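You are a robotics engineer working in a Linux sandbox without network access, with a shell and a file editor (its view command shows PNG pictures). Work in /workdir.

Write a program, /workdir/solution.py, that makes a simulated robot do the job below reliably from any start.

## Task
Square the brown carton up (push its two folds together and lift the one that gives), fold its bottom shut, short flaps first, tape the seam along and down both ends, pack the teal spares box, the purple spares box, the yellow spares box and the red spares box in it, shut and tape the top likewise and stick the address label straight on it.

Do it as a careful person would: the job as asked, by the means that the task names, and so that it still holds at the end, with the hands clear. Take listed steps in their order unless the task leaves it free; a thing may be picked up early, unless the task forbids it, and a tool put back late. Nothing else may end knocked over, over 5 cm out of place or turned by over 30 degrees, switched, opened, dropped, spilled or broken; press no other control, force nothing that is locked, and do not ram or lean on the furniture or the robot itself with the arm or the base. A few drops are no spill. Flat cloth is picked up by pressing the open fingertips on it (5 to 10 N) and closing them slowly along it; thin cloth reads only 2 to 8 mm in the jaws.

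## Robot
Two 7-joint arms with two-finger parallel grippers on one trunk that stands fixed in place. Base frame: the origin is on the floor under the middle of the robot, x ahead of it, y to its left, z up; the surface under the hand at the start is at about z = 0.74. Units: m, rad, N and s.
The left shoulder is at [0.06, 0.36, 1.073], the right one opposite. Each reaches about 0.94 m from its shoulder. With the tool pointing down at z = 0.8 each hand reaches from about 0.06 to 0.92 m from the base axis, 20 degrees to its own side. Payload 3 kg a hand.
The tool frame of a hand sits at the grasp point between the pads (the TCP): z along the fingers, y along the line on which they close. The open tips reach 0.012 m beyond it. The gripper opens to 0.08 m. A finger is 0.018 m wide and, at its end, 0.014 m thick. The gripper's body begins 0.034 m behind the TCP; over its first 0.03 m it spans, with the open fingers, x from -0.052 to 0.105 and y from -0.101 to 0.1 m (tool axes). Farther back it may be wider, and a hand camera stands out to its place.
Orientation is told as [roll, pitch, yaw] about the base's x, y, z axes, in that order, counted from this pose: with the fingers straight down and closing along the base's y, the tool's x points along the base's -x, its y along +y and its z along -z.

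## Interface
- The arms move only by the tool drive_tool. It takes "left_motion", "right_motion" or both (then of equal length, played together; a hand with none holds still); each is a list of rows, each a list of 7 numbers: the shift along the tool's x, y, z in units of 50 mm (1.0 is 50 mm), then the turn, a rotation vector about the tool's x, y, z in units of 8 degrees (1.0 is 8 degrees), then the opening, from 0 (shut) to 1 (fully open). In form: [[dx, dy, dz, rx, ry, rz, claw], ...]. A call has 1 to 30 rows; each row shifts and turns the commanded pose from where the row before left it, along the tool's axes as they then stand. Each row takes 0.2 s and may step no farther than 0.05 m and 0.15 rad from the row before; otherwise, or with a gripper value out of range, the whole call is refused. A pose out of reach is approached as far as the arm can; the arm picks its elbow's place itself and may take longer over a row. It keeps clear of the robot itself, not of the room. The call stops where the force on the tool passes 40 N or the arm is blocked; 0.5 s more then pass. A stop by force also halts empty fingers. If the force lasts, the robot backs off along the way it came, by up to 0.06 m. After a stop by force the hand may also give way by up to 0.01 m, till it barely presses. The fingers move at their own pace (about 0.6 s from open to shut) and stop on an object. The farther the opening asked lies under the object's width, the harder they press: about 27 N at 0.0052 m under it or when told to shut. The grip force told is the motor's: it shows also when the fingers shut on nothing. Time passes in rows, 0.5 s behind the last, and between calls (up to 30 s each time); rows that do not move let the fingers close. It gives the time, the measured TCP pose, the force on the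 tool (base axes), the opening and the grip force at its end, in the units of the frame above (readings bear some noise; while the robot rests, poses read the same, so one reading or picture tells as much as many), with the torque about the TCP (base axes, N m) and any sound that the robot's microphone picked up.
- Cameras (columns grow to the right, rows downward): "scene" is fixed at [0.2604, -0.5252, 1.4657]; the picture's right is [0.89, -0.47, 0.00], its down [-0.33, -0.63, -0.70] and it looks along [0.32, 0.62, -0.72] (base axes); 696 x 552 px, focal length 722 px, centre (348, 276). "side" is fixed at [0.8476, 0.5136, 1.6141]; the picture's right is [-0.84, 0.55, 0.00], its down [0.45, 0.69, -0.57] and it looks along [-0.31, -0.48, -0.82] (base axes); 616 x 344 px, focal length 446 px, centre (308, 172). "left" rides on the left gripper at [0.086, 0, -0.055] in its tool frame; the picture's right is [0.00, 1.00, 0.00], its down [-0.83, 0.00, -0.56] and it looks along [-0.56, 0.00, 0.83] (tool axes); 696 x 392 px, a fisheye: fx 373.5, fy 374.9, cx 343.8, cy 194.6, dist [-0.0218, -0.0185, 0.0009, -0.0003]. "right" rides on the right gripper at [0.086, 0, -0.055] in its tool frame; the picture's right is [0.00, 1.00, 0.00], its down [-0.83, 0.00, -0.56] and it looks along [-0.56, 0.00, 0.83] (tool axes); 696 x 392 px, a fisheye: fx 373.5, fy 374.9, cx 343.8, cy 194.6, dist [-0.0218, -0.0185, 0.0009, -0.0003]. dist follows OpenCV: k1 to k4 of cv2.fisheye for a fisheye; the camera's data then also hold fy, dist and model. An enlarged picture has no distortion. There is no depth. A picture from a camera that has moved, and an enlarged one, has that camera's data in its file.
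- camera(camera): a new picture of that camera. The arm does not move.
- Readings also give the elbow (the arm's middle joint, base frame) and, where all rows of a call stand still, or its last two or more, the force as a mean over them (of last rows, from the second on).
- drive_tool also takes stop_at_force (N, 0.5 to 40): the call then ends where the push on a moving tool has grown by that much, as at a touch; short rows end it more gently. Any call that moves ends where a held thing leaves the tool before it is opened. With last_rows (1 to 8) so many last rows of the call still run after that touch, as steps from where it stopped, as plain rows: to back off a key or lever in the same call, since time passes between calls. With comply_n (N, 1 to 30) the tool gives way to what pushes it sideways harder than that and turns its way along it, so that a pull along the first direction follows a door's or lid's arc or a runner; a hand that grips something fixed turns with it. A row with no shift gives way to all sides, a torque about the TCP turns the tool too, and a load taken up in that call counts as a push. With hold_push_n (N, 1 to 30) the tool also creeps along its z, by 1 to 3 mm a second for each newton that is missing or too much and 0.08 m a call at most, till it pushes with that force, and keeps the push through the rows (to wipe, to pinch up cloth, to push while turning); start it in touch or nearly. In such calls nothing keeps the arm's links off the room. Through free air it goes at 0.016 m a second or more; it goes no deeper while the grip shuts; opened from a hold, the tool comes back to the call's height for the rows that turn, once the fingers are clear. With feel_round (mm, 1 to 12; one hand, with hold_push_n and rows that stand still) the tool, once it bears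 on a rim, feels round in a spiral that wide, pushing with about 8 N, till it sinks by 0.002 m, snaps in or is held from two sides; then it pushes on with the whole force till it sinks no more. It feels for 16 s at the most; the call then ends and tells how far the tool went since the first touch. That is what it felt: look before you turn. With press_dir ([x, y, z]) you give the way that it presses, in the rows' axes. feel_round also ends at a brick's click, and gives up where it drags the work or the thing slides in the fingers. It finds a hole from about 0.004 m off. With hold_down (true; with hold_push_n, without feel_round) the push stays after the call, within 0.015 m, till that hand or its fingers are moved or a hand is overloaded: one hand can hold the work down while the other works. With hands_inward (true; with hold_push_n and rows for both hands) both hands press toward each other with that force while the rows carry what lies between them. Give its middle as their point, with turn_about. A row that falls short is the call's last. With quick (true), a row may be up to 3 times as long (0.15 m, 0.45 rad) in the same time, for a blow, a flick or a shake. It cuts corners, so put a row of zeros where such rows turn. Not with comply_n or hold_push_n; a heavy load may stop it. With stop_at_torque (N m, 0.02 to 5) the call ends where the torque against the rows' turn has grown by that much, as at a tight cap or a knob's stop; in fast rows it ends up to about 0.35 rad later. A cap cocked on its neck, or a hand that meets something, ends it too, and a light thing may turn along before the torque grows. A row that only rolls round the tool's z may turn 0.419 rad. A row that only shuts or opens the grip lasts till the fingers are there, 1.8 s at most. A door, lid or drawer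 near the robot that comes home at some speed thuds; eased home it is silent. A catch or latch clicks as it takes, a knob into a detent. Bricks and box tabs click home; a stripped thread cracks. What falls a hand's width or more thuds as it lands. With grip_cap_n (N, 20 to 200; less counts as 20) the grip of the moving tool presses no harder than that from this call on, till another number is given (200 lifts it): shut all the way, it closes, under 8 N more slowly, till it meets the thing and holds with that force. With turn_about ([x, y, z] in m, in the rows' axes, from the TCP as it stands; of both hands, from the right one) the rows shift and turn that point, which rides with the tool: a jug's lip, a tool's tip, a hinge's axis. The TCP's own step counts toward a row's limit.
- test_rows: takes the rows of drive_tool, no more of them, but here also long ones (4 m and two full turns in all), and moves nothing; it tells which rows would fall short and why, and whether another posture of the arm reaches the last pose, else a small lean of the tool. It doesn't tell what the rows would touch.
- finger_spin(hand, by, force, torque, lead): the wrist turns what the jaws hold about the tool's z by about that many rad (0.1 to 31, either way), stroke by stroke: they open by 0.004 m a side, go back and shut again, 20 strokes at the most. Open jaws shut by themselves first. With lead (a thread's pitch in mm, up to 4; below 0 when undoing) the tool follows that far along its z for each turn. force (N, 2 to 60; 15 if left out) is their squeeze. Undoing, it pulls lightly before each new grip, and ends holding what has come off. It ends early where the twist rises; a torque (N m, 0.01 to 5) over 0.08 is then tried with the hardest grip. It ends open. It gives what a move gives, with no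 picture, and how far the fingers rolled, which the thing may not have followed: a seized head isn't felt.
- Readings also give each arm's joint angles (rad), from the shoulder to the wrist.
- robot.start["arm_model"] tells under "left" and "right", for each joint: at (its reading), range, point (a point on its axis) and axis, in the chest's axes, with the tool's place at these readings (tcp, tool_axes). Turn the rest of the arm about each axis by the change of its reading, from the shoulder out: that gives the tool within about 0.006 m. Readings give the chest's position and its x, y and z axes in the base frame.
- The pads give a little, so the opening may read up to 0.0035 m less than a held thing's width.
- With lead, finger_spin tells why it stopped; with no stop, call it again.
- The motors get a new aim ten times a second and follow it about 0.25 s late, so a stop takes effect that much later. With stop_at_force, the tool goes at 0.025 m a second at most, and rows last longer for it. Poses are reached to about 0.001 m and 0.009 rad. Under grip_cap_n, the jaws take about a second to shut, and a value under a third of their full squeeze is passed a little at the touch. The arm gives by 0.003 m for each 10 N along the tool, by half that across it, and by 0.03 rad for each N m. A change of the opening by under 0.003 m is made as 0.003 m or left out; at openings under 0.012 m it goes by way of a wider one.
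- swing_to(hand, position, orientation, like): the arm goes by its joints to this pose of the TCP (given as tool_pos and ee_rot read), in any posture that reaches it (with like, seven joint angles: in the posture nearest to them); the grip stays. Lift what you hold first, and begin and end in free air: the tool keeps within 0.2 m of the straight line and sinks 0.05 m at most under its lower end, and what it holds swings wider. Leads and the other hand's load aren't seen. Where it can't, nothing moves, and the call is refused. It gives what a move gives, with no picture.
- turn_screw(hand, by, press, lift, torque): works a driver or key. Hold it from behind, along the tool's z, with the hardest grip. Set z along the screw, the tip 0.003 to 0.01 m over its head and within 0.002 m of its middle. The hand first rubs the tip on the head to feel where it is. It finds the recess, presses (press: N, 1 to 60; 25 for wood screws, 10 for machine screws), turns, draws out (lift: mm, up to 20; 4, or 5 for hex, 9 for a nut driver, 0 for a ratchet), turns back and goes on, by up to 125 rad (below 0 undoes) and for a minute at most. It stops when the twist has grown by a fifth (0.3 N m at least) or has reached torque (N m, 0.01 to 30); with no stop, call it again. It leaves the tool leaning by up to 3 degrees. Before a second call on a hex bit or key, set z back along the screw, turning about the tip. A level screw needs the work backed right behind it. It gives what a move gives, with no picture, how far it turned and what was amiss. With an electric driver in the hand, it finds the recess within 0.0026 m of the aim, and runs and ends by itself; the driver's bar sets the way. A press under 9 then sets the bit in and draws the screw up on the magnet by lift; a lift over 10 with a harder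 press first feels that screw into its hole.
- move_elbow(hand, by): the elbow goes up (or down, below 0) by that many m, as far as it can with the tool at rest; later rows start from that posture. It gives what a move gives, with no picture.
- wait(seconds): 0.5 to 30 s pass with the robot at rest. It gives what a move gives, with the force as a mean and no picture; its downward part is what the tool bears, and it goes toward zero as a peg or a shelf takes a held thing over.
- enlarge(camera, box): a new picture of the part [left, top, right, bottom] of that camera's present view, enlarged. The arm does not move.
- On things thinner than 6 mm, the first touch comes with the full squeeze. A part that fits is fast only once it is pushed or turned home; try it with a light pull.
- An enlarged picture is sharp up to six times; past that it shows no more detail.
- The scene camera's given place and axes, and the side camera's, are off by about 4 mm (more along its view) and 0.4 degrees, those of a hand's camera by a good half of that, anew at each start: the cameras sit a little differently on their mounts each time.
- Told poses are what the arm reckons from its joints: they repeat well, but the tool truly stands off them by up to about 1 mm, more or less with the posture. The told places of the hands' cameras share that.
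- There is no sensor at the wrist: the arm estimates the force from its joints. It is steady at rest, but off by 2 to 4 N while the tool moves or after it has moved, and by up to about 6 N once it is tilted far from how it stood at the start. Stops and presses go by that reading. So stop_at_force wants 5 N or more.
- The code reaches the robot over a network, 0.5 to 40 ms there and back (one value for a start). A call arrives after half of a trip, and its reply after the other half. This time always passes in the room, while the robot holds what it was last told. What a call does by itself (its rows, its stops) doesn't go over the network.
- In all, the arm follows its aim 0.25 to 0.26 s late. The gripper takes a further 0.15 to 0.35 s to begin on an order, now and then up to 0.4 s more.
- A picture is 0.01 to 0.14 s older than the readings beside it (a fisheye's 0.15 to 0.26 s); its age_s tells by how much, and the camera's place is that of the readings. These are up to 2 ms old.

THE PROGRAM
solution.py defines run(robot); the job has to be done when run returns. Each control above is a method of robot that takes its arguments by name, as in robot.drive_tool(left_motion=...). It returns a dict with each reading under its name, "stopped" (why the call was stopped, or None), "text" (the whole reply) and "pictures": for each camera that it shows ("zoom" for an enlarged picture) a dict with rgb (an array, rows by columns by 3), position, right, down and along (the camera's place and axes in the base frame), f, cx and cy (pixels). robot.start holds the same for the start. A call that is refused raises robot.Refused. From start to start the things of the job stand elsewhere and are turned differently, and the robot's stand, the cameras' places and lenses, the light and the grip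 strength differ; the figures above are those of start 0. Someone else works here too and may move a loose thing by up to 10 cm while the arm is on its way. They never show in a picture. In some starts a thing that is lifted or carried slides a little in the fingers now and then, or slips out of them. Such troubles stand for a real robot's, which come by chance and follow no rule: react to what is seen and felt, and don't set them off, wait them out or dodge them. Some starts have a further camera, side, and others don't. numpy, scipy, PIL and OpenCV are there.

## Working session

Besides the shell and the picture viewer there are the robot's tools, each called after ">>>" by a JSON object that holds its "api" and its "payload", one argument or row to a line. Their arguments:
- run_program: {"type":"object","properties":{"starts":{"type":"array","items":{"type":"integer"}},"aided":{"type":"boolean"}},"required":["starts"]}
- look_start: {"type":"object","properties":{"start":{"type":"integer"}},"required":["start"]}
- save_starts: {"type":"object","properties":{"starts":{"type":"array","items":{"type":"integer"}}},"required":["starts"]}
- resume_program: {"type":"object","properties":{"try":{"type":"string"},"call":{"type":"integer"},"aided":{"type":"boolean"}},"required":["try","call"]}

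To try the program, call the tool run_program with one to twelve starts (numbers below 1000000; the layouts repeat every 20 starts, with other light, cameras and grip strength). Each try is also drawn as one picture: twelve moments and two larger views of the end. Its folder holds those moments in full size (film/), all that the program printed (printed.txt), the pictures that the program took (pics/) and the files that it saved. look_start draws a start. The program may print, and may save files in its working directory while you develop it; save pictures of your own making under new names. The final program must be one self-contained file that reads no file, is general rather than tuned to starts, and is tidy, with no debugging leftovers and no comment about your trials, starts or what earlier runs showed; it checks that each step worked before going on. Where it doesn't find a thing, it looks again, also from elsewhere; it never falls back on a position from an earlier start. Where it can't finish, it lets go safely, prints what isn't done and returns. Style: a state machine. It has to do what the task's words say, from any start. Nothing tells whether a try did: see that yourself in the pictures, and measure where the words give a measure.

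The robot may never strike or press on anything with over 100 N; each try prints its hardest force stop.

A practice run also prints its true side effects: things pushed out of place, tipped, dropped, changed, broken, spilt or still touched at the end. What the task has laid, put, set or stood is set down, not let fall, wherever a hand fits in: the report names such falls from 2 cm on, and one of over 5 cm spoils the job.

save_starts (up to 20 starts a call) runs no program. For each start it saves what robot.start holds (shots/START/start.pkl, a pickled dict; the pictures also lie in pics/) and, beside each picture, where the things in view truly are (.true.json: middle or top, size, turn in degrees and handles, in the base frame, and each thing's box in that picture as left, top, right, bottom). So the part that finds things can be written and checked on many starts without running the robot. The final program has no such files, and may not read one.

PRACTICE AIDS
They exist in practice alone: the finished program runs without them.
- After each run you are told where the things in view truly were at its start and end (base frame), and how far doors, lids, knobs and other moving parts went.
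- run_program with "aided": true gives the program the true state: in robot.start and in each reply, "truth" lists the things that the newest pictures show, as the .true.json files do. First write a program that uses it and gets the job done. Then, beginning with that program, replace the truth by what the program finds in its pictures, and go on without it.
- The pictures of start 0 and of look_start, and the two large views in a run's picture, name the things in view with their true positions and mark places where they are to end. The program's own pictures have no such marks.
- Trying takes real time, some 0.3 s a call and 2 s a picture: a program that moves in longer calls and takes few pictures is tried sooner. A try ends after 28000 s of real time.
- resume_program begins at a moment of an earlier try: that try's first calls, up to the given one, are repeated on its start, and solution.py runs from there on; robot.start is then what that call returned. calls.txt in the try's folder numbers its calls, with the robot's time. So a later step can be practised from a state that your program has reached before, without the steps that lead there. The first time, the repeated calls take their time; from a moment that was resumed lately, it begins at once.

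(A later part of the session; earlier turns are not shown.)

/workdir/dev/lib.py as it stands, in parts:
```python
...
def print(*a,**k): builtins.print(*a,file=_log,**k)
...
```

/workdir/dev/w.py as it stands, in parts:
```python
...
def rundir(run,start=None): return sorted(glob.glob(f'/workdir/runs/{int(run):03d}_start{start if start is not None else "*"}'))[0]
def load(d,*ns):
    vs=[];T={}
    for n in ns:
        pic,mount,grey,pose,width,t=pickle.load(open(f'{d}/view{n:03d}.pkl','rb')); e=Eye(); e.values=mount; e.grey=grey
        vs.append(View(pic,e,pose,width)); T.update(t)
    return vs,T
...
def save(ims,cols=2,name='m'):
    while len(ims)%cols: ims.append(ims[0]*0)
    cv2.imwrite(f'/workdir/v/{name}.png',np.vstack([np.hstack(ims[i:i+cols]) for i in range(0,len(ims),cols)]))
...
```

>>> {"api": "run_program", "payload": {
  "starts": [40,47,58,36,50,28],
  "aided": true
}}

```text
start 40: the program ran to its end; ended at 1362 s after 664 calls; force stops 0; side effects: none; picture: runs/106_start40/film.png
truly, at the start (base frame, m): brown carton middle [0.511, 0.056, 0.742], turned -79.0 degrees; teal spares box middle [0.474, 0.426, 0.76], turned 50.0 degrees; brown carton inside top [0.467, 0.047, 0.823], turned -79.0 degrees; purple spares box middle [0.495, 0.276, 0.761], turned -171.0 degrees; yellow spares box middle [0.4, 0.311, 0.756], turned 1.0 degrees; red spares box middle [0.685, 0.181, 0.752], turned 68.0 degrees; address label middle [0.673, 0.317, 0.815], turned -72.0 degrees; brown carton back bottom flap middle [0.451, -0.118, 0.751], turned to 0.0 degrees (shut 90.0, open 0.0); brown carton front bottom flap middle [0.421, 0.039, 0.742], turned to 0.0 degrees (shut 90.0, open 0.0); brown carton left bottom flap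 middle [0.42, 0.069, 0.748], turned to 0.0 degrees (shut 90.0, open 0.0); brown carton right bottom flap middle [0.46, -0.147, 0.745], turned to -0.0 degrees (shut 90.0, open 0.0); brown carton back wall middle [0.541, -0.102, 0.751], turned to 178.0 degrees (shut 90.0, open 0.0); brown carton left wall middle [0.506, 0.085, 0.748], turned to 2.0 degrees (shut 90.0, open 0.0); brown carton right wall middle [0.546, -0.131, 0.745], turned to 2.0 degrees (shut 90.0, open 0.0); brown carton back top flap middle [0.63, -0.085, 0.751], turned to 0.0 degrees (shut 90.0, open 0.0); brown carton left top flap middle [0.591, 0.101, 0.748], turned to 0.0 degrees (shut 90.0, open 0.0)
truly, at the end (base frame, m): brown carton middle [0.489, -0.013, 0.792], turned 28.0 degrees; teal spares box middle [0.548, -0.117, 0.763], turned 28.0 degrees; brown carton inside top [0.527, -0.085, 0.748], turned 28.0 degrees; purple spares box middle [0.509, -0.048, 0.764], turned 28.0 degrees; yellow spares box middle [0.547, -0.115, 0.799], turned 28.0 degrees; red spares box middle [0.509, -0.046, 0.798], turned 28.0 degrees; address label middle [0.518, -0.044, 0.845], turned -62.0 degrees; brown carton back top flap middle [0.549, -0.12, 0.843], turned to 90.1 degrees (shut 90.0, open 0.0); brown carton left top flap middle [0.465, -0.117, 0.839], turned to 90.0 degrees (shut 90.0, open 0.0); red tape gun middle [0.542, -0.32, 0.769], turned 24.0 degrees; brown carton back wall middle [0.568, -0.156, 0.792], turned to 91.4 degrees (shut 90.0, open 0.0); label feeder middle [0.698, 0.325, 0.777], turned -72.0 degrees; brown carton front top flap middle [0.508, -0.049, 0.843], turned to 90.3 degrees (shut 90.0, open 0.0); brown carton left wall middle [0.43, -0.137, 0.792], turned to 88.6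 degrees (shut 90.0, open 0.0); brown carton right top flap middle [0.592, -0.051, 0.835], turned to 95.9 degrees (shut 90.0, open 0.0); brown carton back bottom flap middle [0.549, -0.12, 0.742], turned to 90.0 degrees (shut 90.0, open 0.0)
truly, parts that move: brown carton back bottom flap turns from 90 (shut) to 0 (open) degrees: 0 at the start, -28 to 90.4 on the way, 90 at the end; brown carton front bottom flap turns from 90 (shut) to 0 (open) degrees: 0 at the start, -27.6 to 90.5 on the way, 90 at the end; brown carton left bottom flap turns from 90 (shut) to 0 (open) degrees: 0 at the start, 0 to 160 on the way, 93.7 at the end; brown carton right bottom flap turns from 90 (shut) to 0 (open) degrees: -0 at the start, -0 to 147.5 on the way, 89.7 at the end; brown carton back wall turns from 90 (shut) to 0 (open) degrees: 178 at the start, 45 to 178 on the way, 91.4 at the end; brown carton left wall turns from 90 (shut) to 0 (open) degrees: 2 at the start, 2 to 135 on the way, 88.6 at the end; brown carton right wall turns from 90 (shut) to 0 (open) degrees: 2 at the start, 2 to 135 on the way, 88.6 at the end; brown carton back top flap turns from 90 (shut) to 0 (open) degrees: 0 at the start, -40.3 to 90.4 on the way, 90.1 at the end
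pack: the fingers met something on the way down
pack: stopped in row 22 (left hand): the held thing left the tool; the commanded pose is now the measured one
pack: stopped in row 6 (left hand): the held thing left the tool; the commanded pose is now the measured one

start 47: the program ran to its end; ended at 1173 s after 528 calls; force stops 0; side effects: none; picture: runs/106_start47/film.png
truly, at the start (base frame, m): brown carton middle [0.482, 0.039, 0.742], turned -82.0 degrees; teal spares box middle [0.419, 0.385, 0.76], turned 49.0 degrees; brown carton inside top [0.438, 0.033, 0.823], turned -82.0 degrees; purple spares box middle [0.472, 0.277, 0.761], turned 3.0 degrees; yellow spares box middle [0.522, 0.43, 0.756], turned 39.0 degrees; red spares box middle [0.585, 0.273, 0.752], turned -96.0 degrees; address label middle [0.713, 0.142, 0.815], turned -81.0 degrees; brown carton back wall middle [0.503, -0.12, 0.751], turned to 178.0 degrees (shut 90.0, open 0.0); brown carton back bottom flap middle [0.413, -0.132, 0.751], turned to 0.0 degrees (shut 90.0, open 0.0); brown carton right wall middle [0.507, -0.15, 0.745], turned to 2.0 degrees (shut 90.0, open 0.0); brown carton back top flap middle [0.594, -0.108, 0.751], turned to 0.0 degrees (shut 90.0, open 0.0); brown carton right bottom flap middle [0.42, -0.161, 0.745], turned to -0.0 degrees (shut 90.0, open 0.0); brown carton left wall middle [0.478, 0.069, 0.748], turned to 2.0 degrees (shut 90.0, open 0.0); brown carton right top flap middle [0.594, -0.138, 0.745], turned to -0.0 degrees (shut 90.0, open 0.0); brown carton front bottom flap middle [0.392, 0.027, 0.742], turned to 0.0 degrees (shut 90.0, open 0.0); brown carton left bottom flap middle [0.392, 0.057, 0.748], turned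 to 0.0 degrees (shut 90.0, open 0.0)
truly, at the end (base frame, m): brown carton middle [0.49, -0.017, 0.792], turned 28.0 degrees; teal spares box middle [0.547, -0.12, 0.764], turned 28.0 degrees; brown carton inside top [0.528, -0.09, 0.748], turned 28.0 degrees; purple spares box middle [0.513, -0.053, 0.765], turned -152.0 degrees; yellow spares box middle [0.548, -0.118, 0.8], turned 28.0 degrees; red spares box middle [0.511, -0.051, 0.798], turned 28.0 degrees; address label middle [0.761, 0.149, 0.815], turned -82.0 degrees; brown carton back top flap middle [0.552, -0.123, 0.843], turned to 90.2 degrees (shut 90.0, open 0.0); brown carton left top flap middle [0.467, -0.12, 0.839], turned to 90.3 degrees (shut 90.0, open 0.0); brown carton back wall middle [0.571, -0.159, 0.792], turned to 92.1 degrees (shut 90.0, open 0.0); red tape gun middle [0.541, -0.419, 0.769], turned 17.0 degrees; brown carton front top flap middle [0.509, -0.053, 0.843], turned to 90.3 degrees (shut 90.0, open 0.0); brown carton left wall middle [0.432, -0.141, 0.792], turned to 87.9 degrees (shut 90.0, open 0.0); brown carton right top flap middle [0.594, -0.056, 0.838], turned to 91.4 degrees (shut 90.0, open 0.0); brown carton back bottom flap middle [0.552, -0.123, 0.742], turned to 90.0 degrees (shut 90.0, open 0.0); brown carton left bottom flap middle [0.467, -0.12, 0.746], turned to 90.2 degrees (shut 90.0, open 0.0)
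truly, parts that move: brown carton back wall turns from 90 (shut) to 0 (open) degrees: 178 at the start, 45 to 178 on the way, 92.1 at the end; brown carton back bottom flap turns from 90 (shut) to 0 (open) degrees: 0 at the start, -27.5 to 90.4 on the way, 90 at the end; brown carton right wall turns from 90 (shut) to 0 (open) degrees: 2 at the start, 2 to 135 on the way, 87.9 at the end; brown carton back top flap turns from 90 (shut) to 0 (open) degrees: 0 at the start, -36 to 90.3 on the way, 90.2 at the end; brown carton right bottom flap turns from 90 (shut) to 0 (open) degrees: -0 at the start, -0 to 150.2 on the way, 89.7 at the end; brown carton left wall turns from 90 (shut) to 0 (open) degrees: 2 at the start, 2 to 135 on the way, 87.9 at the end; brown carton right top flap turns from 90 (shut) to 0 (open) degrees: -0 at the start, -0 to 150.3 on the way, 91.4 at the end; brown carton front bottom flap turns from 90 (shut) to 0 (open) degrees: 0 at the start, -27.4 to 90.4 on the way, 90 at the end
stick_label: the label is still on its feeder
stick_label: a pose was out of reach
stick_label: a pose was out of reach
stick_label: a pose was out of reach
stick_label: a pose was out of reach
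Not done: stick the label on

start 58: the program ran to its end; ended at 1214 s after 574 calls; force stops 0; side effects: none; picture: runs/106_start58/film.png
truly, at the start (base frame, m): brown carton middle [0.637, -0.087, 0.742], turned -89.0 degrees; teal spares box middle [0.471, 0.066, 0.76], turned 126.0 degrees; brown carton inside top [0.592, -0.089, 0.823], turned -89.0 degrees; purple spares box middle [0.481, 0.22, 0.761], turned -166.0 degrees; yellow spares box middle [0.599, 0.223, 0.756], turned -24.0 degrees; red spares box middle [0.633, 0.122, 0.752], turned -127.0 degrees; address label middle [0.738, 0.206, 0.815], turned -74.0 degrees; brown carton back bottom flap middle [0.549, -0.25, 0.751], turned to 0.0 degrees (shut 90.0, open 0.0); brown carton right bottom flap middle [0.554, -0.28, 0.745], turned to -0.0 degrees (shut 90.0, open 0.0); label feeder middle [0.763, 0.213, 0.777], turned -74.0 degrees; brown carton back wall middle [0.64, -0.247, 0.751], turned to 178.0 degrees (shut 90.0, open 0.0); brown carton right wall middle [0.641, -0.278, 0.745], turned to 2.0 degrees (shut 90.0, open 0.0); brown carton front bottom flap middle [0.545, -0.09, 0.742], turned to 0.0 degrees (shut 90.0, open 0.0); brown carton left bottom flap middle [0.548, -0.059, 0.748], turned to 0.0 degrees (shut 90.0, open 0.0); brown carton back top flap middle [0.732, -0.245, 0.751], turned to 0.0 degrees (shut 90.0, open 0.0); brown carton left wall middle [0.636, -0.057, 0.748], turned to 2.0 degrees (shut 90.0, open 0.0)
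truly, at the end (base frame, m): brown carton middle [0.491, -0.023, 0.792], turned 29.0 degrees; teal spares box middle [0.553, -0.124, 0.763], turned -150.0 degrees; brown carton inside top [0.531, -0.095, 0.748], turned 29.0 degrees; purple spares box middle [0.516, -0.06, 0.764], turned 29.0 degrees; yellow spares box middle [0.551, -0.122, 0.799], turned -60.0 degrees; red spares box middle [0.514, -0.056, 0.798], turned 29.0 degrees; address label middle [0.521, -0.056, 0.845], turned -60.0 degrees; brown carton back top flap middle [0.556, -0.127, 0.843], turned to 90.1 degrees (shut 90.0, open 0.0); brown carton left top flap middle [0.471, -0.126, 0.839], turned to 90.0 degrees (shut 90.0, open 0.0); brown carton back wall middle [0.576, -0.163, 0.792], turned to 92.4 degrees (shut 90.0, open 0.0); brown carton front top flap middle [0.511, -0.059, 0.843], turned to 90.3 degrees (shut 90.0, open 0.0); brown carton left wall middle [0.436, -0.147, 0.792], turned to 87.6 degrees (shut 90.0, open 0.0); brown carton right top flap middle [0.597, -0.06, 0.834], turned to 97.3 degrees (shut 90.0, open 0.0); red tape gun middle [0.677, -0.423, 0.769], turned -9.0 degrees; brown carton back bottom flap middle [0.556, -0.127, 0.742], turned to 90.0 degrees (shut 90.0, open 0.0); brown carton left bottom flap middle [0.471, -0.126, 0.745], turned to 89.7 degrees (shut 90.0, open 0.0)
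truly, parts that move: brown carton back bottom flap turns from 90 (shut) to 0 (open) degrees: 0 at the start, -28.6 to 90.4 on the way, 90 at the end; brown carton right bottom flap turns from 90 (shut) to 0 (open) degrees: -0 at the start, -0 to 154.9 on the way, 90.7 at the end; brown carton back wall turns from 90 (shut) to 0 (open) degrees: 178 at the start, 45 to 178 on the way, 92.4 at the end; brown carton right wall turns from 90 (shut) to 0 (open) degrees: 2 at the start, 2 to 135 on the way, 87.6 at the end; brown carton front bottom flap turns from 90 (shut) to 0 (open) degrees: 0 at the start, -27.6 to 90.3 on the way, 90 at the end; brown carton left bottom flap turns from 90 (shut) to 0 (open) degrees: 0 at the start, 0 to 149.9 on the way, 89.7 at the end; brown carton back top flap turns from 90 (shut) to 0 (open) degrees: 0 at the start, -36.8 to 90.5 on the way, 90.1 at the end; brown carton left wall turns from 90 (shut) to 0 (open) degrees: 2 at the start, 2 to 135 on the way, 87.6 at the end

start 36: the program ran to its end; ended at 1590 s after 733 calls; force stops 0; side effects: none; picture: runs/106_start36/film.png
truly, at the start (base frame, m): brown carton middle [0.532, 0.017, 0.742], turned -105.0 degrees; teal spares box middle [0.409, 0.221, 0.76], turned 33.0 degrees; brown carton inside top [0.489, 0.028, 0.823], turned -105.0 degrees; purple spares box middle [0.704, 0.185, 0.761], turned 112.0 degrees; yellow spares box middle [0.517, 0.383, 0.756], turned -110.0 degrees; red spares box middle [0.543, 0.266, 0.752], turned 31.0 degrees; address label middle [0.635, 0.328, 0.815], turned -94.0 degrees; brown carton back top flap middle [0.58, -0.161, 0.751], turned to 0.0 degrees (shut 90.0, open 0.0); brown carton back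 wall middle [0.491, -0.138, 0.751], turned to 178.0 degrees (shut 90.0, open 0.0); brown carton right top flap middle [0.568, -0.189, 0.745], turned to -0.0 degrees (shut 90.0, open 0.0); brown carton front top flap middle [0.62, -0.006, 0.742], turned to 0.0 degrees (shut 90.0, open 0.0); brown carton right wall middle [0.484, -0.167, 0.745], turned to 2.0 degrees (shut 90.0, open 0.0); brown carton left top flap middle [0.624, 0.024, 0.748], turned to 0.0 degrees (shut 90.0, open 0.0); brown carton left wall middle [0.539, 0.046, 0.748], turned to 2.0 degrees (shut 90.0, open 0.0); label feeder middle [0.661, 0.326, 0.777], turned -94.0 degrees; brown carton back bottom flap middle [0.403, -0.115, 0.751], turned to 0.0 degrees (shut 90.0, open 0.0)
truly, at the end (base frame, m): brown carton middle [0.492, -0.02, 0.792], turned 28.0 degrees; teal spares box middle [0.552, -0.123, 0.764], turned 29.0 degrees; brown carton inside top [0.531, -0.092, 0.748], turned 28.0 degrees; yellow spares box middle [0.55, -0.121, 0.799], turned -151.0 degrees; red spares box middle [0.514, -0.053, 0.798], turned -151.0 degrees; address label middle [0.524, -0.048, 0.845], turned -62.0 degrees; brown carton back top flap middle [0.556, -0.125, 0.843], turned to 90.0 degrees (shut 90.0, open 0.0); brown carton left top flap middle [0.47, -0.123, 0.837], turned to 92.6 degrees (shut 90.0, open 0.0); brown carton back wall middle [0.575, -0.161, 0.792], turned to 92.4 degrees (shut 90.0, open 0.0); label feeder middle [0.661, 0.326, 0.777], turned -94.0 degrees; brown carton front top flap middle [0.511, -0.056, 0.843], turned to 90.3 degrees (shut 90.0, open 0.0); brown carton left wall middle [0.435, -0.144, 0.792], turned to 87.6 degrees (shut 90.0, open 0.0); brown carton right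 top flap middle [0.597, -0.058, 0.838], turned to 92.2 degrees (shut 90.0, open 0.0); red tape gun middle [0.695, -0.33, 0.769], turned 19.0 degrees; brown carton back bottom flap middle [0.556, -0.125, 0.742], turned to 90.0 degrees (shut 90.0, open 0.0); brown carton left bottom flap middle [0.47, -0.123, 0.745], turned to 89.7 degrees (shut 90.0, open 0.0)
truly, parts that move: brown carton back top flap turns from 90 (shut) to 0 (open) degrees: 0 at the start, -37.4 to 90.4 on the way, 90 at the end; brown carton back wall turns from 90 (shut) to 0 (open) degrees: 178 at the start, 45 to 178 on the way, 92.4 at the end; brown carton right top flap turns from 90 (shut) to 0 (open) degrees: -0 at the start, -0 to 151.7 on the way, 92.2 at the end; brown carton front top flap turns from 90 (shut) to 0 (open) degrees: 0 at the start, -36.5 to 90.4 on the way, 90.3 at the end; brown carton right wall turns from 90 (shut) to 0 (open) degrees: 2 at the start, 2 to 135 on the way, 87.6 at the end; brown carton left top flap turns from 90 (shut) to 0 (open) degrees: 0 at the start, 0 to 152.2 on the way, 92.6 at the end; brown carton left wall turns from 90 (shut) to 0 (open) degrees: 2 at the start, 2 to 135 on the way, 87.6 at the end; brown carton back bottom flap turns from 90 (shut) to 0 (open) degrees: 0 at the start, -28.8 to 90.3 on the way, 90 at the end
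tape: stopped in row 23 (right hand): the held thing left the tool; the commanded pose is now the measured one
right_gun: stopped in row 22 (right hand): the held thing left the tool; the commanded pose is now the measured one
right_gun: stopped in row 7 (right hand): the held thing left the tool; the commanded pose is now the measured one
pack: stopped in row 6 (left hand): the held thing left the tool; the commanded pose is now the measured one

start 50: the program ran to its end; ended at 1280 s after 597 calls; force stops 0; side effects: none; picture: runs/106_start50/film.png
truly, at the start (base frame, m): brown carton middle [0.564, -0.034, 0.742], turned -108.0 degrees; teal spares box middle [0.46, 0.34, 0.76], turned -155.0 degrees; brown carton inside top [0.522, -0.02, 0.823], turned -108.0 degrees; purple spares box middle [0.535, 0.157, 0.761], turned -70.0 degrees; yellow spares box middle [0.52, 0.247, 0.756], turned 74.0 degrees; red spares box middle [0.627, 0.211, 0.752], turned 35.0 degrees; address label middle [0.762, 0.144, 0.815], turned -92.0 degrees; brown carton front top flap middle [0.651, -0.062, 0.742], turned to 0.0 degrees (shut 90.0, open 0.0); brown carton back top flap middle [0.603, -0.214, 0.751], turned to 0.0 degrees (shut 90.0, open 0.0); brown carton left top flap middle [0.657, -0.032, 0.748], turned to 0.0 degrees (shut 90.0, open 0.0); brown carton back wall middle [0.516, -0.186, 0.751], turned to 178.0 degrees (shut 90.0, open 0.0); brown carton left wall middle [0.574, -0.005, 0.748], turned to 2.0 degrees (shut 90.0, open 0.0); brown carton right top flap middle [0.59, -0.242, 0.745], turned to -0.0 degrees (shut 90.0, open 0.0); brown carton right wall middle [0.507, -0.215, 0.745], turned to 2.0 degrees (shut 90.0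, open 0.0); brown carton left bottom flap middle [0.49, 0.021, 0.748], turned to 0.0 degrees (shut 90.0, open 0.0); brown carton front bottom flap middle [0.477, -0.006, 0.742], turned to 0.0 degrees (shut 90.0, open 0.0)
truly, at the end (base frame, m): brown carton middle [0.489, -0.021, 0.792], turned 29.0 degrees; teal spares box middle [0.55, -0.124, 0.763], turned -150.0 degrees; brown carton inside top [0.528, -0.092, 0.748], turned 29.0 degrees; purple spares box middle [0.514, -0.059, 0.764], turned 29.0 degrees; yellow spares box middle [0.55, -0.122, 0.799], turned 29.0 degrees; red spares box middle [0.511, -0.055, 0.798], turned -152.0 degrees; address label middle [0.522, -0.051, 0.845], turned -61.0 degrees; brown carton back top flap middle [0.554, -0.125, 0.843], turned to 90.0 degrees (shut 90.0, open 0.0); brown carton left top flap middle [0.468, -0.124, 0.838], turned to 92.0 degrees (shut 90.0, open 0.0); brown carton back wall middle [0.573, -0.161, 0.792], turned to 92.4 degrees (shut 90.0, open 0.0); brown carton front top flap middle [0.509, -0.056, 0.843], turned to 90.3 degrees (shut 90.0, open 0.0); brown carton left wall middle [0.433, -0.145, 0.792], turned to 87.6 degrees (shut 90.0, open 0.0); brown carton right top flap middle [0.594, -0.058, 0.838], turned to 91.9 degrees (shut 90.0, open 0.0); brown carton back bottom flap middle [0.554, -0.125, 0.742], turned to 90.0 degrees (shut 90.0, open 0.0); brown carton left bottom flap middle [0.468, -0.124, 0.747], turned to 91.9 degrees (shut 90.0, open 0.0); brown carton right wall middle [0.629, -0.037, 0.792], turned to 87.6 degrees (shut 90.0, open 0.0)
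truly, parts that move: brown carton front top flap turns from 90 (shut) to 0 (open) degrees: 0 at the start, -34.3 to 90.4 on the way, 90.3 at the end; brown carton back top flap turns from 90 (shut) to 0 (open) degrees: 0 at the start, -35.1 to 90.4 on the way, 90 at the end; brown carton left top flap turns from 90 (shut) to 0 (open) degrees: 0 at the start, 0 to 151.2 on the way, 92 at the end; brown carton back wall turns from 90 (shut) to 0 (open) degrees: 178 at the start, 45 to 178 on the way, 92.4 at the end; brown carton left wall turns from 90 (shut) to 0 (open) degrees: 2 at the start, 2 to 135 on the way, 87.6 at the end; brown carton right top flap turns from 90 (shut) to 0 (open) degrees: -0 at the start, -0 to 151.1 on the way, 91.9 at the end; brown carton right wall turns from 90 (shut) to 0 (open) degrees: 2 at the start, 2 to 135 on the way, 87.6 at the end; brown carton left bottom flap turns from 90 (shut) to 0 (open) degrees: 0 at the start, 0 to 156.9 on the way, 91.9 at the end
tape: the tape does not stick to the far wall
tape: the tape gun has moved

start 28: the program ran to its end; ended at 1372 s after 659 calls; force stops 1, the hardest at 40 N; side effects: none; picture: runs/106_start28/film.png
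truly, at the start (base frame, m): teal spares box middle [0.579, 0.383, 0.76], turned -154.0 degrees; brown carton inside top [0.572, 0.166, 0.823], turned -99.0 degrees; purple spares box middle [0.432, 0.288, 0.761], turned 72.0 degrees; yellow spares box middle [0.478, 0.367, 0.756], turned 162.0 degrees; red spares box middle [0.516, 0.542, 0.752], turned -123.0 degrees; address label middle [0.698, 0.419, 0.815], turned -102.0 degrees; brown carton back top flap middle [0.681, -0.013, 0.751], turned to 0.0 degrees (shut 90.0, open 0.0); brown carton back wall middle [0.591, 0.001, 0.751], turned to 178.0 degrees (shut 90.0, open 0.0); brown carton right top flap middle [0.672, -0.042, 0.745], turned to -0.0 degrees (shut 90.0, open 0.0); brown carton right wall middle [0.586, -0.028, 0.745], turned to 2.0 degrees (shut 90.0, open 0.0); brown carton front top flap middle [0.706, 0.145, 0.742], turned to 0.0 degrees (shut 90.0, open 0.0); brown carton back bottom flap middle [0.501, 0.016, 0.751], turned to 0.0 degrees (shut 90.0, open 0.0); carton leaflet middle [0.892, 0.074, 0.873], turned -100.0 degrees; brown carton left top flap middle [0.707, 0.175, 0.748], turned to 0.0 degrees (shut 90.0, open 0.0); brown carton left wall middle [0.621, 0.189, 0.748], turned to 2.0 degrees (shut 90.0, open 0.0); brown carton right bottom flap middle [0.5, -0.014, 0.745], turned to -0.0 degrees (shut 90.0, open 0.0)
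truly, at the end (base frame, m): brown carton middle [0.484, -0.021, 0.792], turned 29.0 degrees; teal spares box middle [0.546, -0.122, 0.764], turned -151.0 degrees; brown carton inside top [0.524, -0.092, 0.748], turned 29.0 degrees; address label middle [0.514, -0.052, 0.845], turned -61.0 degrees; brown carton back top flap middle [0.549, -0.125, 0.843], turned to 90.0 degrees (shut 90.0, open 0.0); brown carton left top flap middle [0.463, -0.124, 0.839], turned to 89.9 degrees (shut 90.0, open 0.0); brown carton back wall middle [0.569, -0.161, 0.792], turned to 92.2 degrees (shut 90.0, open 0.0); red tape gun middle [0.618, -0.302, 0.769], turned 19.0 degrees; brown carton front top flap middle [0.504, -0.056, 0.843], turned to 90.2 degrees (shut 90.0, open 0.0); brown carton left wall middle [0.429, -0.145, 0.792], turned to 87.8 degrees (shut 90.0, open 0.0); brown carton right top flap middle [0.59, -0.057, 0.835], turned to 96.6 degrees (shut 90.0, open 0.0); label feeder middle [0.724, 0.414, 0.777], turned -102.0 degrees; brown carton back bottom flap middle [0.549, -0.125, 0.742], turned to 90.0 degrees (shut 90.0, open 0.0); brown carton left bottom flap middle [0.463, -0.124, 0.746], turned to 90.2 degrees (shut 90.0, open 0.0); brown carton right wall middle [0.624, -0.037, 0.792], turned to 87.8 degrees (shut 90.0, open 0.0); brown carton front bottom flap middle [0.504, -0.056, 0.742], turned to 90.0 degrees (shut 90.0, open 0.0)
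truly, parts that move: brown carton back top flap turns from 90 (shut) to 0 (open) degrees: 0 at the start, -35.7 to 90.4 on the way, 90 at the end; brown carton back wall turns from 90 (shut) to 0 (open) degrees: 178 at the start, 45 to 178 on the way, 92.2 at the end; brown carton right top flap turns from 90 (shut) to 0 (open) degrees: -0 at the start, -0 to 158.5 on the way, 96.6 at the end; brown carton right wall turns from 90 (shut) to 0 (open) degrees: 2 at the start, 2 to 135 on the way, 87.8 at the end; brown carton front top flap turns from 90 (shut) to 0 (open) degrees: 0 at the start, -33.8 to 90.3 on the way, 90.2 at the end; brown carton back bottom flap turns from 90 (shut) to 0 (open) degrees: 0 at the start, -27.6 to 90.3 on the way, 90 at the end; brown carton left top flap turns from 90 (shut) to 0 (open) degrees: 0 at the start, 0 to 144.2 on the way, 89.9 at the end; brown carton left wall turns from 90 (shut) to 0 (open) degrees: 2 at the start, 2 to 135 on the way, 87.8 at the end
clear: stopped in row 1 (left hand): the force on the tool passed its limit at 40 N (the readings are from after the stop); the commanded pose is now the measured one
pack: stopped in row 21 (left hand): the held thing left the tool; the commanded pose is now the measured one
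tape: the tape gun has moved
```

```bash
cd /workdir; dev/B 6 40 | grep -v 'set_in.*stopped' | grep -v '^!!' | cut -c1-150
```

```text
== runs/106_start28 467
[42|74s] clear
    53 pick_up:1528 drive_tool  stopped in row 1 (left hand): the force on the tool passed its limit at 40 N (the readings are from  
[59|97s] clear
    60 look:1441 drive_tool ['thud']  
     71 SLID purple [1.3 0.4 -6.5 -2.0 -0.6] s1.00 true[4.0 -0.0 -8.0] tilt2
     74 SLID purple [1.4 0.6 -6.4 -2.4 -0.7] s1.00 true[3.0 0.0 -8.0] tilt2
[138|221s] square
      TWIST right -94 -169 ['run:1402', 'f:103', 'square:1767']
[218|475s] tape
     268 SLID Gun [1.2 1.5 1.3 0.6 -0.4] s0.17 true[-51.0 -26.0 16.0] tilt92
    270 put_down:1566 drive_tool  stopped in row 8 (right hand): the force on the tool changed by as much as was asked; the commanded  
[389|812s] pack
[414|857s] pack
     426 MISS purple[0.0 0.0] [0.0] s0.15
[444|915s] pack
[473|966s] pack
[539|1130s] tape
     546 MOVED Gun[0.579 -0.376] [18.0] s0.19 err[-40.8 -14.2 0.0]
[655|1366s] finish
      LABEL Label[0.514 -0.051] [28.9] s1.00
END done 7 {('clear', 0, 4): 7, ('lay_down', 1, 4): 3} 1372s
== runs/106_start36 520
[16|25s] clear
     35 SLID Gun [0.0 2.2 1.8 0.4 0.7] s0.02 true[-81.0 -76.0 -2.0] tilt90
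[64|108s] clear
      TWIST left 90 153 ['clear:1755', 'make_room:1659', 'drag:1669']
[99|170s] square
      TWIST right -95 -154 ['run:1402', 'f:103', 'square:1767']
[179|417s] tape
    195 pick_up:1534 drive_tool  stopped in row 23 (right hand): the held thing left the tool; the commanded pose is now the measured 
[200|460s] right_gun
    218 right_gun:1738 drive_tool  stopped in row 22 (right hand): the held thing left the tool; the commanded pose is now the measured 
[223|517s] right_gun
    241 right_gun:1738 drive_tool  stopped in row 7 (right hand): the held thing left the tool; the commanded pose is now the measured  
[510|1128s] pack
[539|1176s] pack
    559 pick_up:1534 drive_tool  stopped in row 6 (left hand): the held thing left the tool; the commanded pose is now the measured o 
[564|1214s] pack
     576 MISS red[0.0 0.0] [0.0] s0.55
[729|1584s] finish
      LABEL Label[0.524 -0.048] [28.1] s1.00
END done 7 {('clear', 0, 4): 5, ('right_gun', 0, 4): 5, ('lay_down', 1, 4): 3} 1590s
== runs/106_start40 464
[295|651s] pack
    312 reach_down:1522 drive_tool  stopped in row 7 (left hand): the force on the tool changed by as much as was asked; the commanded p 
[346|735s] pack
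[371|779s] pack
     383 MISS purple[0.0 0.0] [0.0] s0.00
     383 MISS purple[0.0 0.0] [0.0] s0.00
     383 MISS purple[0.0 0.0] [0.0] s0.00
     383 MISS purple[0.494 0.277] [-81.3] s0.77
     389 MISS purple[0.0 0.0] [0.0] s0.00
     389 MISS purple[0.0 0.0] [0.0] s0.00
     389 MISS purple[0.0 0.0] [0.0] s0.00
     389 MISS purple[0.494 0.277] [-81.3] s0.77
     395 MISS purple[0.0 0.0] [0.0] s0.52
[411|840s] pack
     430 SLID purple [2.7 0.2 -7.1 0.1 0.1] s1.00 true[-3.0 0.0 1.0] tilt0
    431 pick_up:1534 drive_tool  stopped in row 6 (left hand): the held thing left the tool; the commanded pose is now the measured o 
[436|879s] pack
     448 MISS purple[0.0 0.0] [0.0] s0.32
[466|936s] pack
[495|987s] pack
[660|1356s] finish
      LABEL Label[0.517 -0.043] [28.5] s1.00
END done 7 {('clear', 0, 4): 3, ('lay_down', 1, 4): 3, ('pack', 1, 4): 3, ('pack', 1, 3): 4} 1362s
== runs/106_start47 385
[304|685s] pack
[333|735s] pack
[468|1035s] stick_label
[482|1062s] stick_label
      TWIST left 98 161 ['run:1402', 'f:103', 'stick_label:2055']
    486 stick_label:2056 drive_tool   ['left hand out of reach, approached as far as the arm can: row 1 (row 1: the arm is stretched; short by 0.01 m 
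[492|1083s] stick_label
      TWIST left 98 161 ['run:1402', 'f:103', 'stick_label:2055']
    498 stick_label:2056 drive_tool   ['left hand out of reach, approached as far as the arm can: row 1 (row 1: the arm is stretched; short by 0.01 m 
[504|1112s] stick_label
      TWIST left 98 161 ['run:1402', 'f:103', 'stick_label:2055']
    510 stick_label:2056 drive_tool   ['left hand out of reach, approached as far as the arm can: row 1 (row 1: the arm is stretched; short by 0.01 m 
[516|1142s] stick_label
      TWIST left 98 161 ['run:1402', 'f:103', 'stick_label:2055']
    522 stick_label:2056 drive_tool   ['left hand out of reach, approached as far as the arm can: row 1 (row 1: the arm is stretched; short by 0.01 m 
END done 6 {('lay_down', 1, 4): 3, ('stick_label', 2, 0): 6} 1173s
== runs/106_start50 433
[118|306s] tape
     137 SLID Gun [-0.0 -1.5 0.2 -0.2 0.7] s0.14 true[-93.0 0.0 3.0] tilt90
     143 SLID Gun [-0.0 -1.5 0.2 -0.2 0.7] s0.16 true[-93.0 1.0 3.0] tilt90
    155 put_down:1559 drive_tool ['rip, snap']  
     157 SLID Gun [-0.0 -1.5 0.2 -0.2 0.7] s0.03 true[-79.0 -56.0 3.0] tilt90
[181|431s] tape
     188 MOVED Gun[0.62 -0.474] [-2.1] s0.15 err[-86.9 2.5 -0.1]
[398|854s] pack
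[427|903s] pack
[593|1274s] finish
      LABEL Label[0.521 -0.051] [29.4] s1.00
END done 7 {('tape', 0, 4): 4, ('lay_down', 1, 4): 3} 1280s
== runs/106_start58 411
[376|792s] pack
[405|841s] pack
[570|1208s] finish
      LABEL Label[0.521 -0.056] [29.5] s1.00
END done 7 {('clear', 0, 4): 4, ('lay_down', 1, 4): 3} 1214s
```

```bash
cd /workdir; cat dev/T; cat dev/w.py | head -30; dev/T 106 28 48 62 | cut -c1-210; dev/T 106 47 468 486 | cut -c1-150; grep -A12 '^\[468' runs/106_start47/log.txt | cut -c1-150; ls runs/106_start47/pics | tail -12
```

```text
#!/bin/bash
# T run start from to [q]: trace lines
cd /workdir; awk -v a=$3 -v b=$4 '$1>=a&&$1<=b' runs/$(printf %03d $1)_start$2/trace.txt | if [ -z "$5" ]; then sed -E 's/ q\[[^]]*\] el\[[^]]*\]//g'; else sed -E 's/F\[[^]]*\] T\[[^]]*\] //g'; fi | sed -E 's/^([0-9]+) [0-9]+s ([a-z_]+:[0-9]+>)?/\1 /; s/0\././g' | cut -c1-200
"""offline helpers: load saved views of a run"""
import sys,pickle,glob,time; sys.path.insert(0,'/workdir/dev')
from sol import *
np.set_printoptions(precision=4,suppress=True,linewidth=200)
def rundir(run,start=None): return sorted(glob.glob(f'/workdir/runs/{int(run):03d}_start{start if start is not None else "*"}'))[0]
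def load(d,*ns):
    vs=[];T={}
    for n in ns:
        pic,mount,grey,pose,width,t=pickle.load(open(f'{d}/view{n:03d}.pkl','rb')); e=Eye(); e.values=mount; e.grey=grey
        vs.append(View(pic,e,pose,width)); T.update(t)
    return vs,T
def draw(v,things,k=1.5,flip=True):
    im=cv2.resize(v.picture['rgb'][...,::-1],None,fx=k,fy=k,interpolation=cv2.INTER_CUBIC); im[cv2.resize(v.open,im.shape[1::-1])<.5]//=2
    for t in things:
        for j in range(len(t.parts())):
            o=Outline(t,j,v,3)
            for a in getattr(o,'missing',[]): cv2.circle(im,tuple(np.round((a+.5)*k-.5).astype(int)),1,(255,0,255),-1)
            if len(o.edge):
                for a,e in zip(o.pixels(),o.errors()): cv2.circle(im,tuple(np.round((a+.5)*k-.5).astype(int)),1,(0,255,0) if abs(e)<1 else (0,0,255) if e>0 else (255,0,0),-1)
    return im[::-1,::-1].copy() if flip and v.picture['down'][2]>0 else im
def save(ims,cols=2,name='m'):
    while len(ims)%cols: ims.append(ims[0]*0)
    cv2.imwrite(f'/workdir/v/{name}.png',np.vstack([np.hstack(ims[i:i+cols]) for i in range(0,len(ims),cols)]))
def ck(d,n): return pickle.load(open(f'{d}/ck{n:03d}.pkl','rb'))[1]
_oi=Outline.__init__
def draw2(v,things,k=2,box=None):
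    im=cv2.resize(v.picture['rgb'][...,::-1],None,fx=k,fy=k,interpolation=cv2.INTER_CUBIC); im[cv2.resize(v.open,im.shape[1::-1])<.5]//=2
    for t in things:
        for c,f in t.parts():
            m=cv2.resize(v.cover(t.frame.to_base(f)),im.shape[1::-1],interpolation=cv2.INTER_LINEAR)>.5
49 look:1441 L[.432 .287 .905] F[-.2 -1.2 2.1] T[.23 -.13 .1] w.0799 g.1  
51 reach_down:1521 L[.434 .288 .845] F[-.7 .2 2.2] T[.05 -.12 .02] w.0641 g.1  
52 reach_down:1522 L[.434 .289 .775] F[-.4 .7 .9] T[-.07 -.19 .03] w.0641 g.1  
53 pick_up:1528 L[.434 .289 .776] F[-.3 -.2 2.8] T[-.01 -.07 -.05] w.0443 g43.2  stopped in row 1 (left hand): the force on the tool passed its limit at 40 N (the readings are from after the stop); th
54 wait:248 L[.434 .289 .776] F[.9 -.2 -.6] T[.05 -.05 .0] w.0443 g43.1 R[.563 -.261 1.202] F[-.3 .5 -.5] T[-.06 -.06 -.11] w.0799 g.1  
55 let_go:1423 L[.434 .288 .776] F[1.2 1.4 3.3] T[.11 -.05 .02] w.0443 g43.4  
56 let_go:1424 L[.434 .288 .8] F[.3 -.4 -.9] T[.02 -.2 .01] w.0443 g43.0 R[.567 -.261 1.226] F[-1.4 .3 -1.0] T[-.04 -.06 -.06] w.0799 g.2  
57 rest:269 L[.482 .281 1.07] F[1.0 .4 .0] T[.1 .02 -.02] w.0443 g43.3  
58 rest:271 L[.54 .3 1.09] F[.6 .0 -.6] T[.04 -.11 -.04] w.0443 g43.3  
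59 rest:271 R[.54 -.3 1.09] F[-1.0 .1 -1.2] T[-.02 -.1 -.13] w.0799 g.1  
60 look:1441 L[.522 .259 1.181] F[-.5 .0 .4] T[.0 -.21 -.09] w.0799 g.1 R[.522 -.26 1.182] F[-1.5 .4 -2.9] T[-.01 -.07 .12] w.0799 g.2 ['thud'] 
468 rest:271 R[.54 -.3 1.09] F[.5 .3 -1.6] T[-.13 -.22 -.02] w.0799 g.0  
469 look:1441 L[.719 .144 .972] F[.9 .0 -.2] T[-.18 .15 -.09] w.0799 g.0  
471 stick_label:2055 L[.642 .132 .948] F[-.3 .9 -.2] T[-.26 .1 .05] w.0439 g.0  
472 stick_label:2056 L[.642 .131 .868] F[.7 .7 -.7] T[-.09 .13 -.08] w.0439 g.1  
473 stick_label:2058 L[.672 .137 .825] F[.9 .3 .3] T[-.06 .11 -.11] w.0439 g.2  
474 stick_label:2059 L[.68 .138 .847] F[.5 .0 -.8] T[-.03 .05 -.12] w.0439 g.0  
475 stick_label:2060 L[.68 .138 .847] F[1.2 -.8 -.3] T[.12 .23 .02] w.0 g17.7  
476 stick_label:2061 L[.72 .145 .977] F[1.3 .3 -.7] T[.05 .17 -.17] w.0 g16.6  
478 wait:248 L[.72 .145 .977] F[1.5 .5 -.5] T[.04 .19 -.17] w.0 g16.9 R[.54 -.3 1.09] F[-.9 .4 -2.9] T[-.05 -.22 .06] w.0799 g.0  
479 let_go:1424 L[.708 .143 .999] F[1.3 -.1 -.9] T[.18 .15 -.14] w.0 g17.1 R[.54 -.3 1.115] F[.5 1.0 -1.8] T[-.08 -.08 .04] w.0799 g.0  
480 rest:269 L[.696 .148 1.07] F[.9 .3 .7] T[.02 .05 -.1] w.0 g17.5  
481 rest:271 L[.54 .3 1.09] F[-.7 -.1 -.9] T[.01 -.08 .03] w.0 g17.0  
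482 rest:271 R[.54 -.3 1.09] F[.1 1.1 -1.5] T[-.06 .0 .25] w.0799 g.2  
483 look:1441 L[.72 .144 .971] F[-.2 -.1 -.3] T[-.26 -.03 .05] w.0799 g.0  
485 stick_label:2055 L[.83 .161 .947] F[1.1 -.6 -.3] T[-.16 .09 .04] w.0439 g.1  
486 stick_label:2056 L[.83 .16 .941] F[.3 .7 -1.4] T[-.21 .02 .0] w.0439 g.0  
[468|1035s] stick_label
!! stick_label: the label is still on its feeder
[482|1062s] stick_label
      TWIST left 98 161 ['run:1402', 'f:103', 'stick_label:2055']
    486 stick_label:2056 drive_tool   ['left hand out of reach, approached as far as the arm can: row 1 (row 1: the arm is stretched; short by 0.01 m 
!! stick_label: a pose was out of reach
[492|1083s] stick_label
      TWIST left 98 161 ['run:1402', 'f:103', 'stick_label:2055']
    498 stick_label:2056 drive_tool   ['left hand out of reach, approached as far as the arm can: row 1 (row 1: the arm is stretched; short by 0.01 m 
!! stick_label: a pose was out of reach
[504|1112s] stick_label
      TWIST left 98 161 ['run:1402', 'f:103', 'stick_label:2055']
    510 stick_label:2056 drive_tool   ['left hand out of reach, approached as far as the arm can: row 1 (row 1: the arm is stretched; short by 0.01 m 
519_left.json
519_left.png
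527_left.json
527_left.png
534_left.json
534_left.png
545_left.json
545_left.png
558_left.json
558_left.png
570_left.json
570_left.png
```

```bash
cd /workdir/dev; cat > t.py <<'E'
from w import *
ims=[]
for st,n in ((47,470),(47,477),(47,484),(28,50),(28,268),(36,35),(50,137),(50,157)):
    d=rundir(106,st); vs,T=load(d,n); ims.append(cv2.resize(vs[0].picture['rgb'][...,::-1],None,fx=.8,fy=.8))
    print(st,n,{k:(v['centre'],v['yaw']) for k,v in T.items() if k in('address label','label feeder','purple spares box','red tape gun')}, vs[0].picture['position'])
save(ims,2)
E
python3 t.py; ./T 106 28 52 53 | tail -1; grep '^53 ' ../runs/106_start28/trace.txt | cut -c150-400; sed -n '53,54p' ../runs/106_start28/calls.txt | cut -c1-300
```

```text
47 470 {'purple spares box': ([0.513, -0.053, 0.765], -152.0), 'address label': ([0.713, 0.142, 0.815], -81.0), 'label feeder': ([0.738, 0.146, 0.777], -81.0)} [0.6502 0.1327 1.0462]
47 477 {'purple spares box': ([0.513, -0.053, 0.765], -152.0), 'address label': ([0.761, 0.149, 0.815], -82.0), 'label feeder': ([0.738, 0.146, 0.777], -81.0)} [0.6787 0.2258 1.0246]
47 484 {'purple spares box': ([0.513, -0.053, 0.765], -152.0), 'address label': ([0.761, 0.149, 0.815], -82.0), 'label feeder': ([0.738, 0.146, 0.777], -81.0)} [0.6515 0.1336 1.046 ]
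28 50 {'purple spares box': ([0.432, 0.288, 0.761], 72.0), 'address label': ([0.698, 0.419, 0.815], -102.0), 'label feeder': ([0.724, 0.414, 0.777], -102.0)} [0.3506 0.3132 0.9603]
28 268 {'purple spares box': ([0.447, 0.471, 0.761], -179.0), 'address label': ([0.698, 0.419, 0.815], -102.0), 'red tape gun': ([0.6, -0.384, 0.864], -159.0)} [ 0.6479 -0.4378  1.0291]
36 35 {'purple spares box': ([0.704, 0.185, 0.761], 112.0), 'address label': ([0.635, 0.328, 0.815], -94.0), 'red tape gun': ([0.566, -0.421, 0.833], -153.0), 'label feeder': ([0.661, 0.326, 0.777], -94.0)} [ 0.6464 -0.4384  1.0263]
50 137 {'purple spares box': ([0.535, 0.157, 0.761], -70.0), 'address label': ([0.762, 0.144, 0.815], -92.0), 'red tape gun': ([0.704, -0.206, 1.021], 26.0)} [ 0.6838 -0.282   1.2222]
50 157 {'purple spares box': ([0.535, 0.157, 0.761], -70.0), 'address label': ([0.762, 0.144, 0.815], -92.0), 'red tape gun': ([0.573, -0.409, 0.842], -152.0)} [ 0.6482 -0.4365  1.0322]
53 pick_up:1528 L[.434 .289 .776] F[-.3 -.2 2.8] T[-.01 -.07 -.05] w.0443 g43.2  stopped in row 1 (left hand): the force on the tool passed its limit at 40 N (the readings are from after the stop); th
.33 1.36]  stopped in row 1 (left hand): the force on the tool passed its limit at 40 N (the readings are from after the stop); the commanded pose is now the measured one
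53 88.0 s drive_tool
54 90.1 s wait
```

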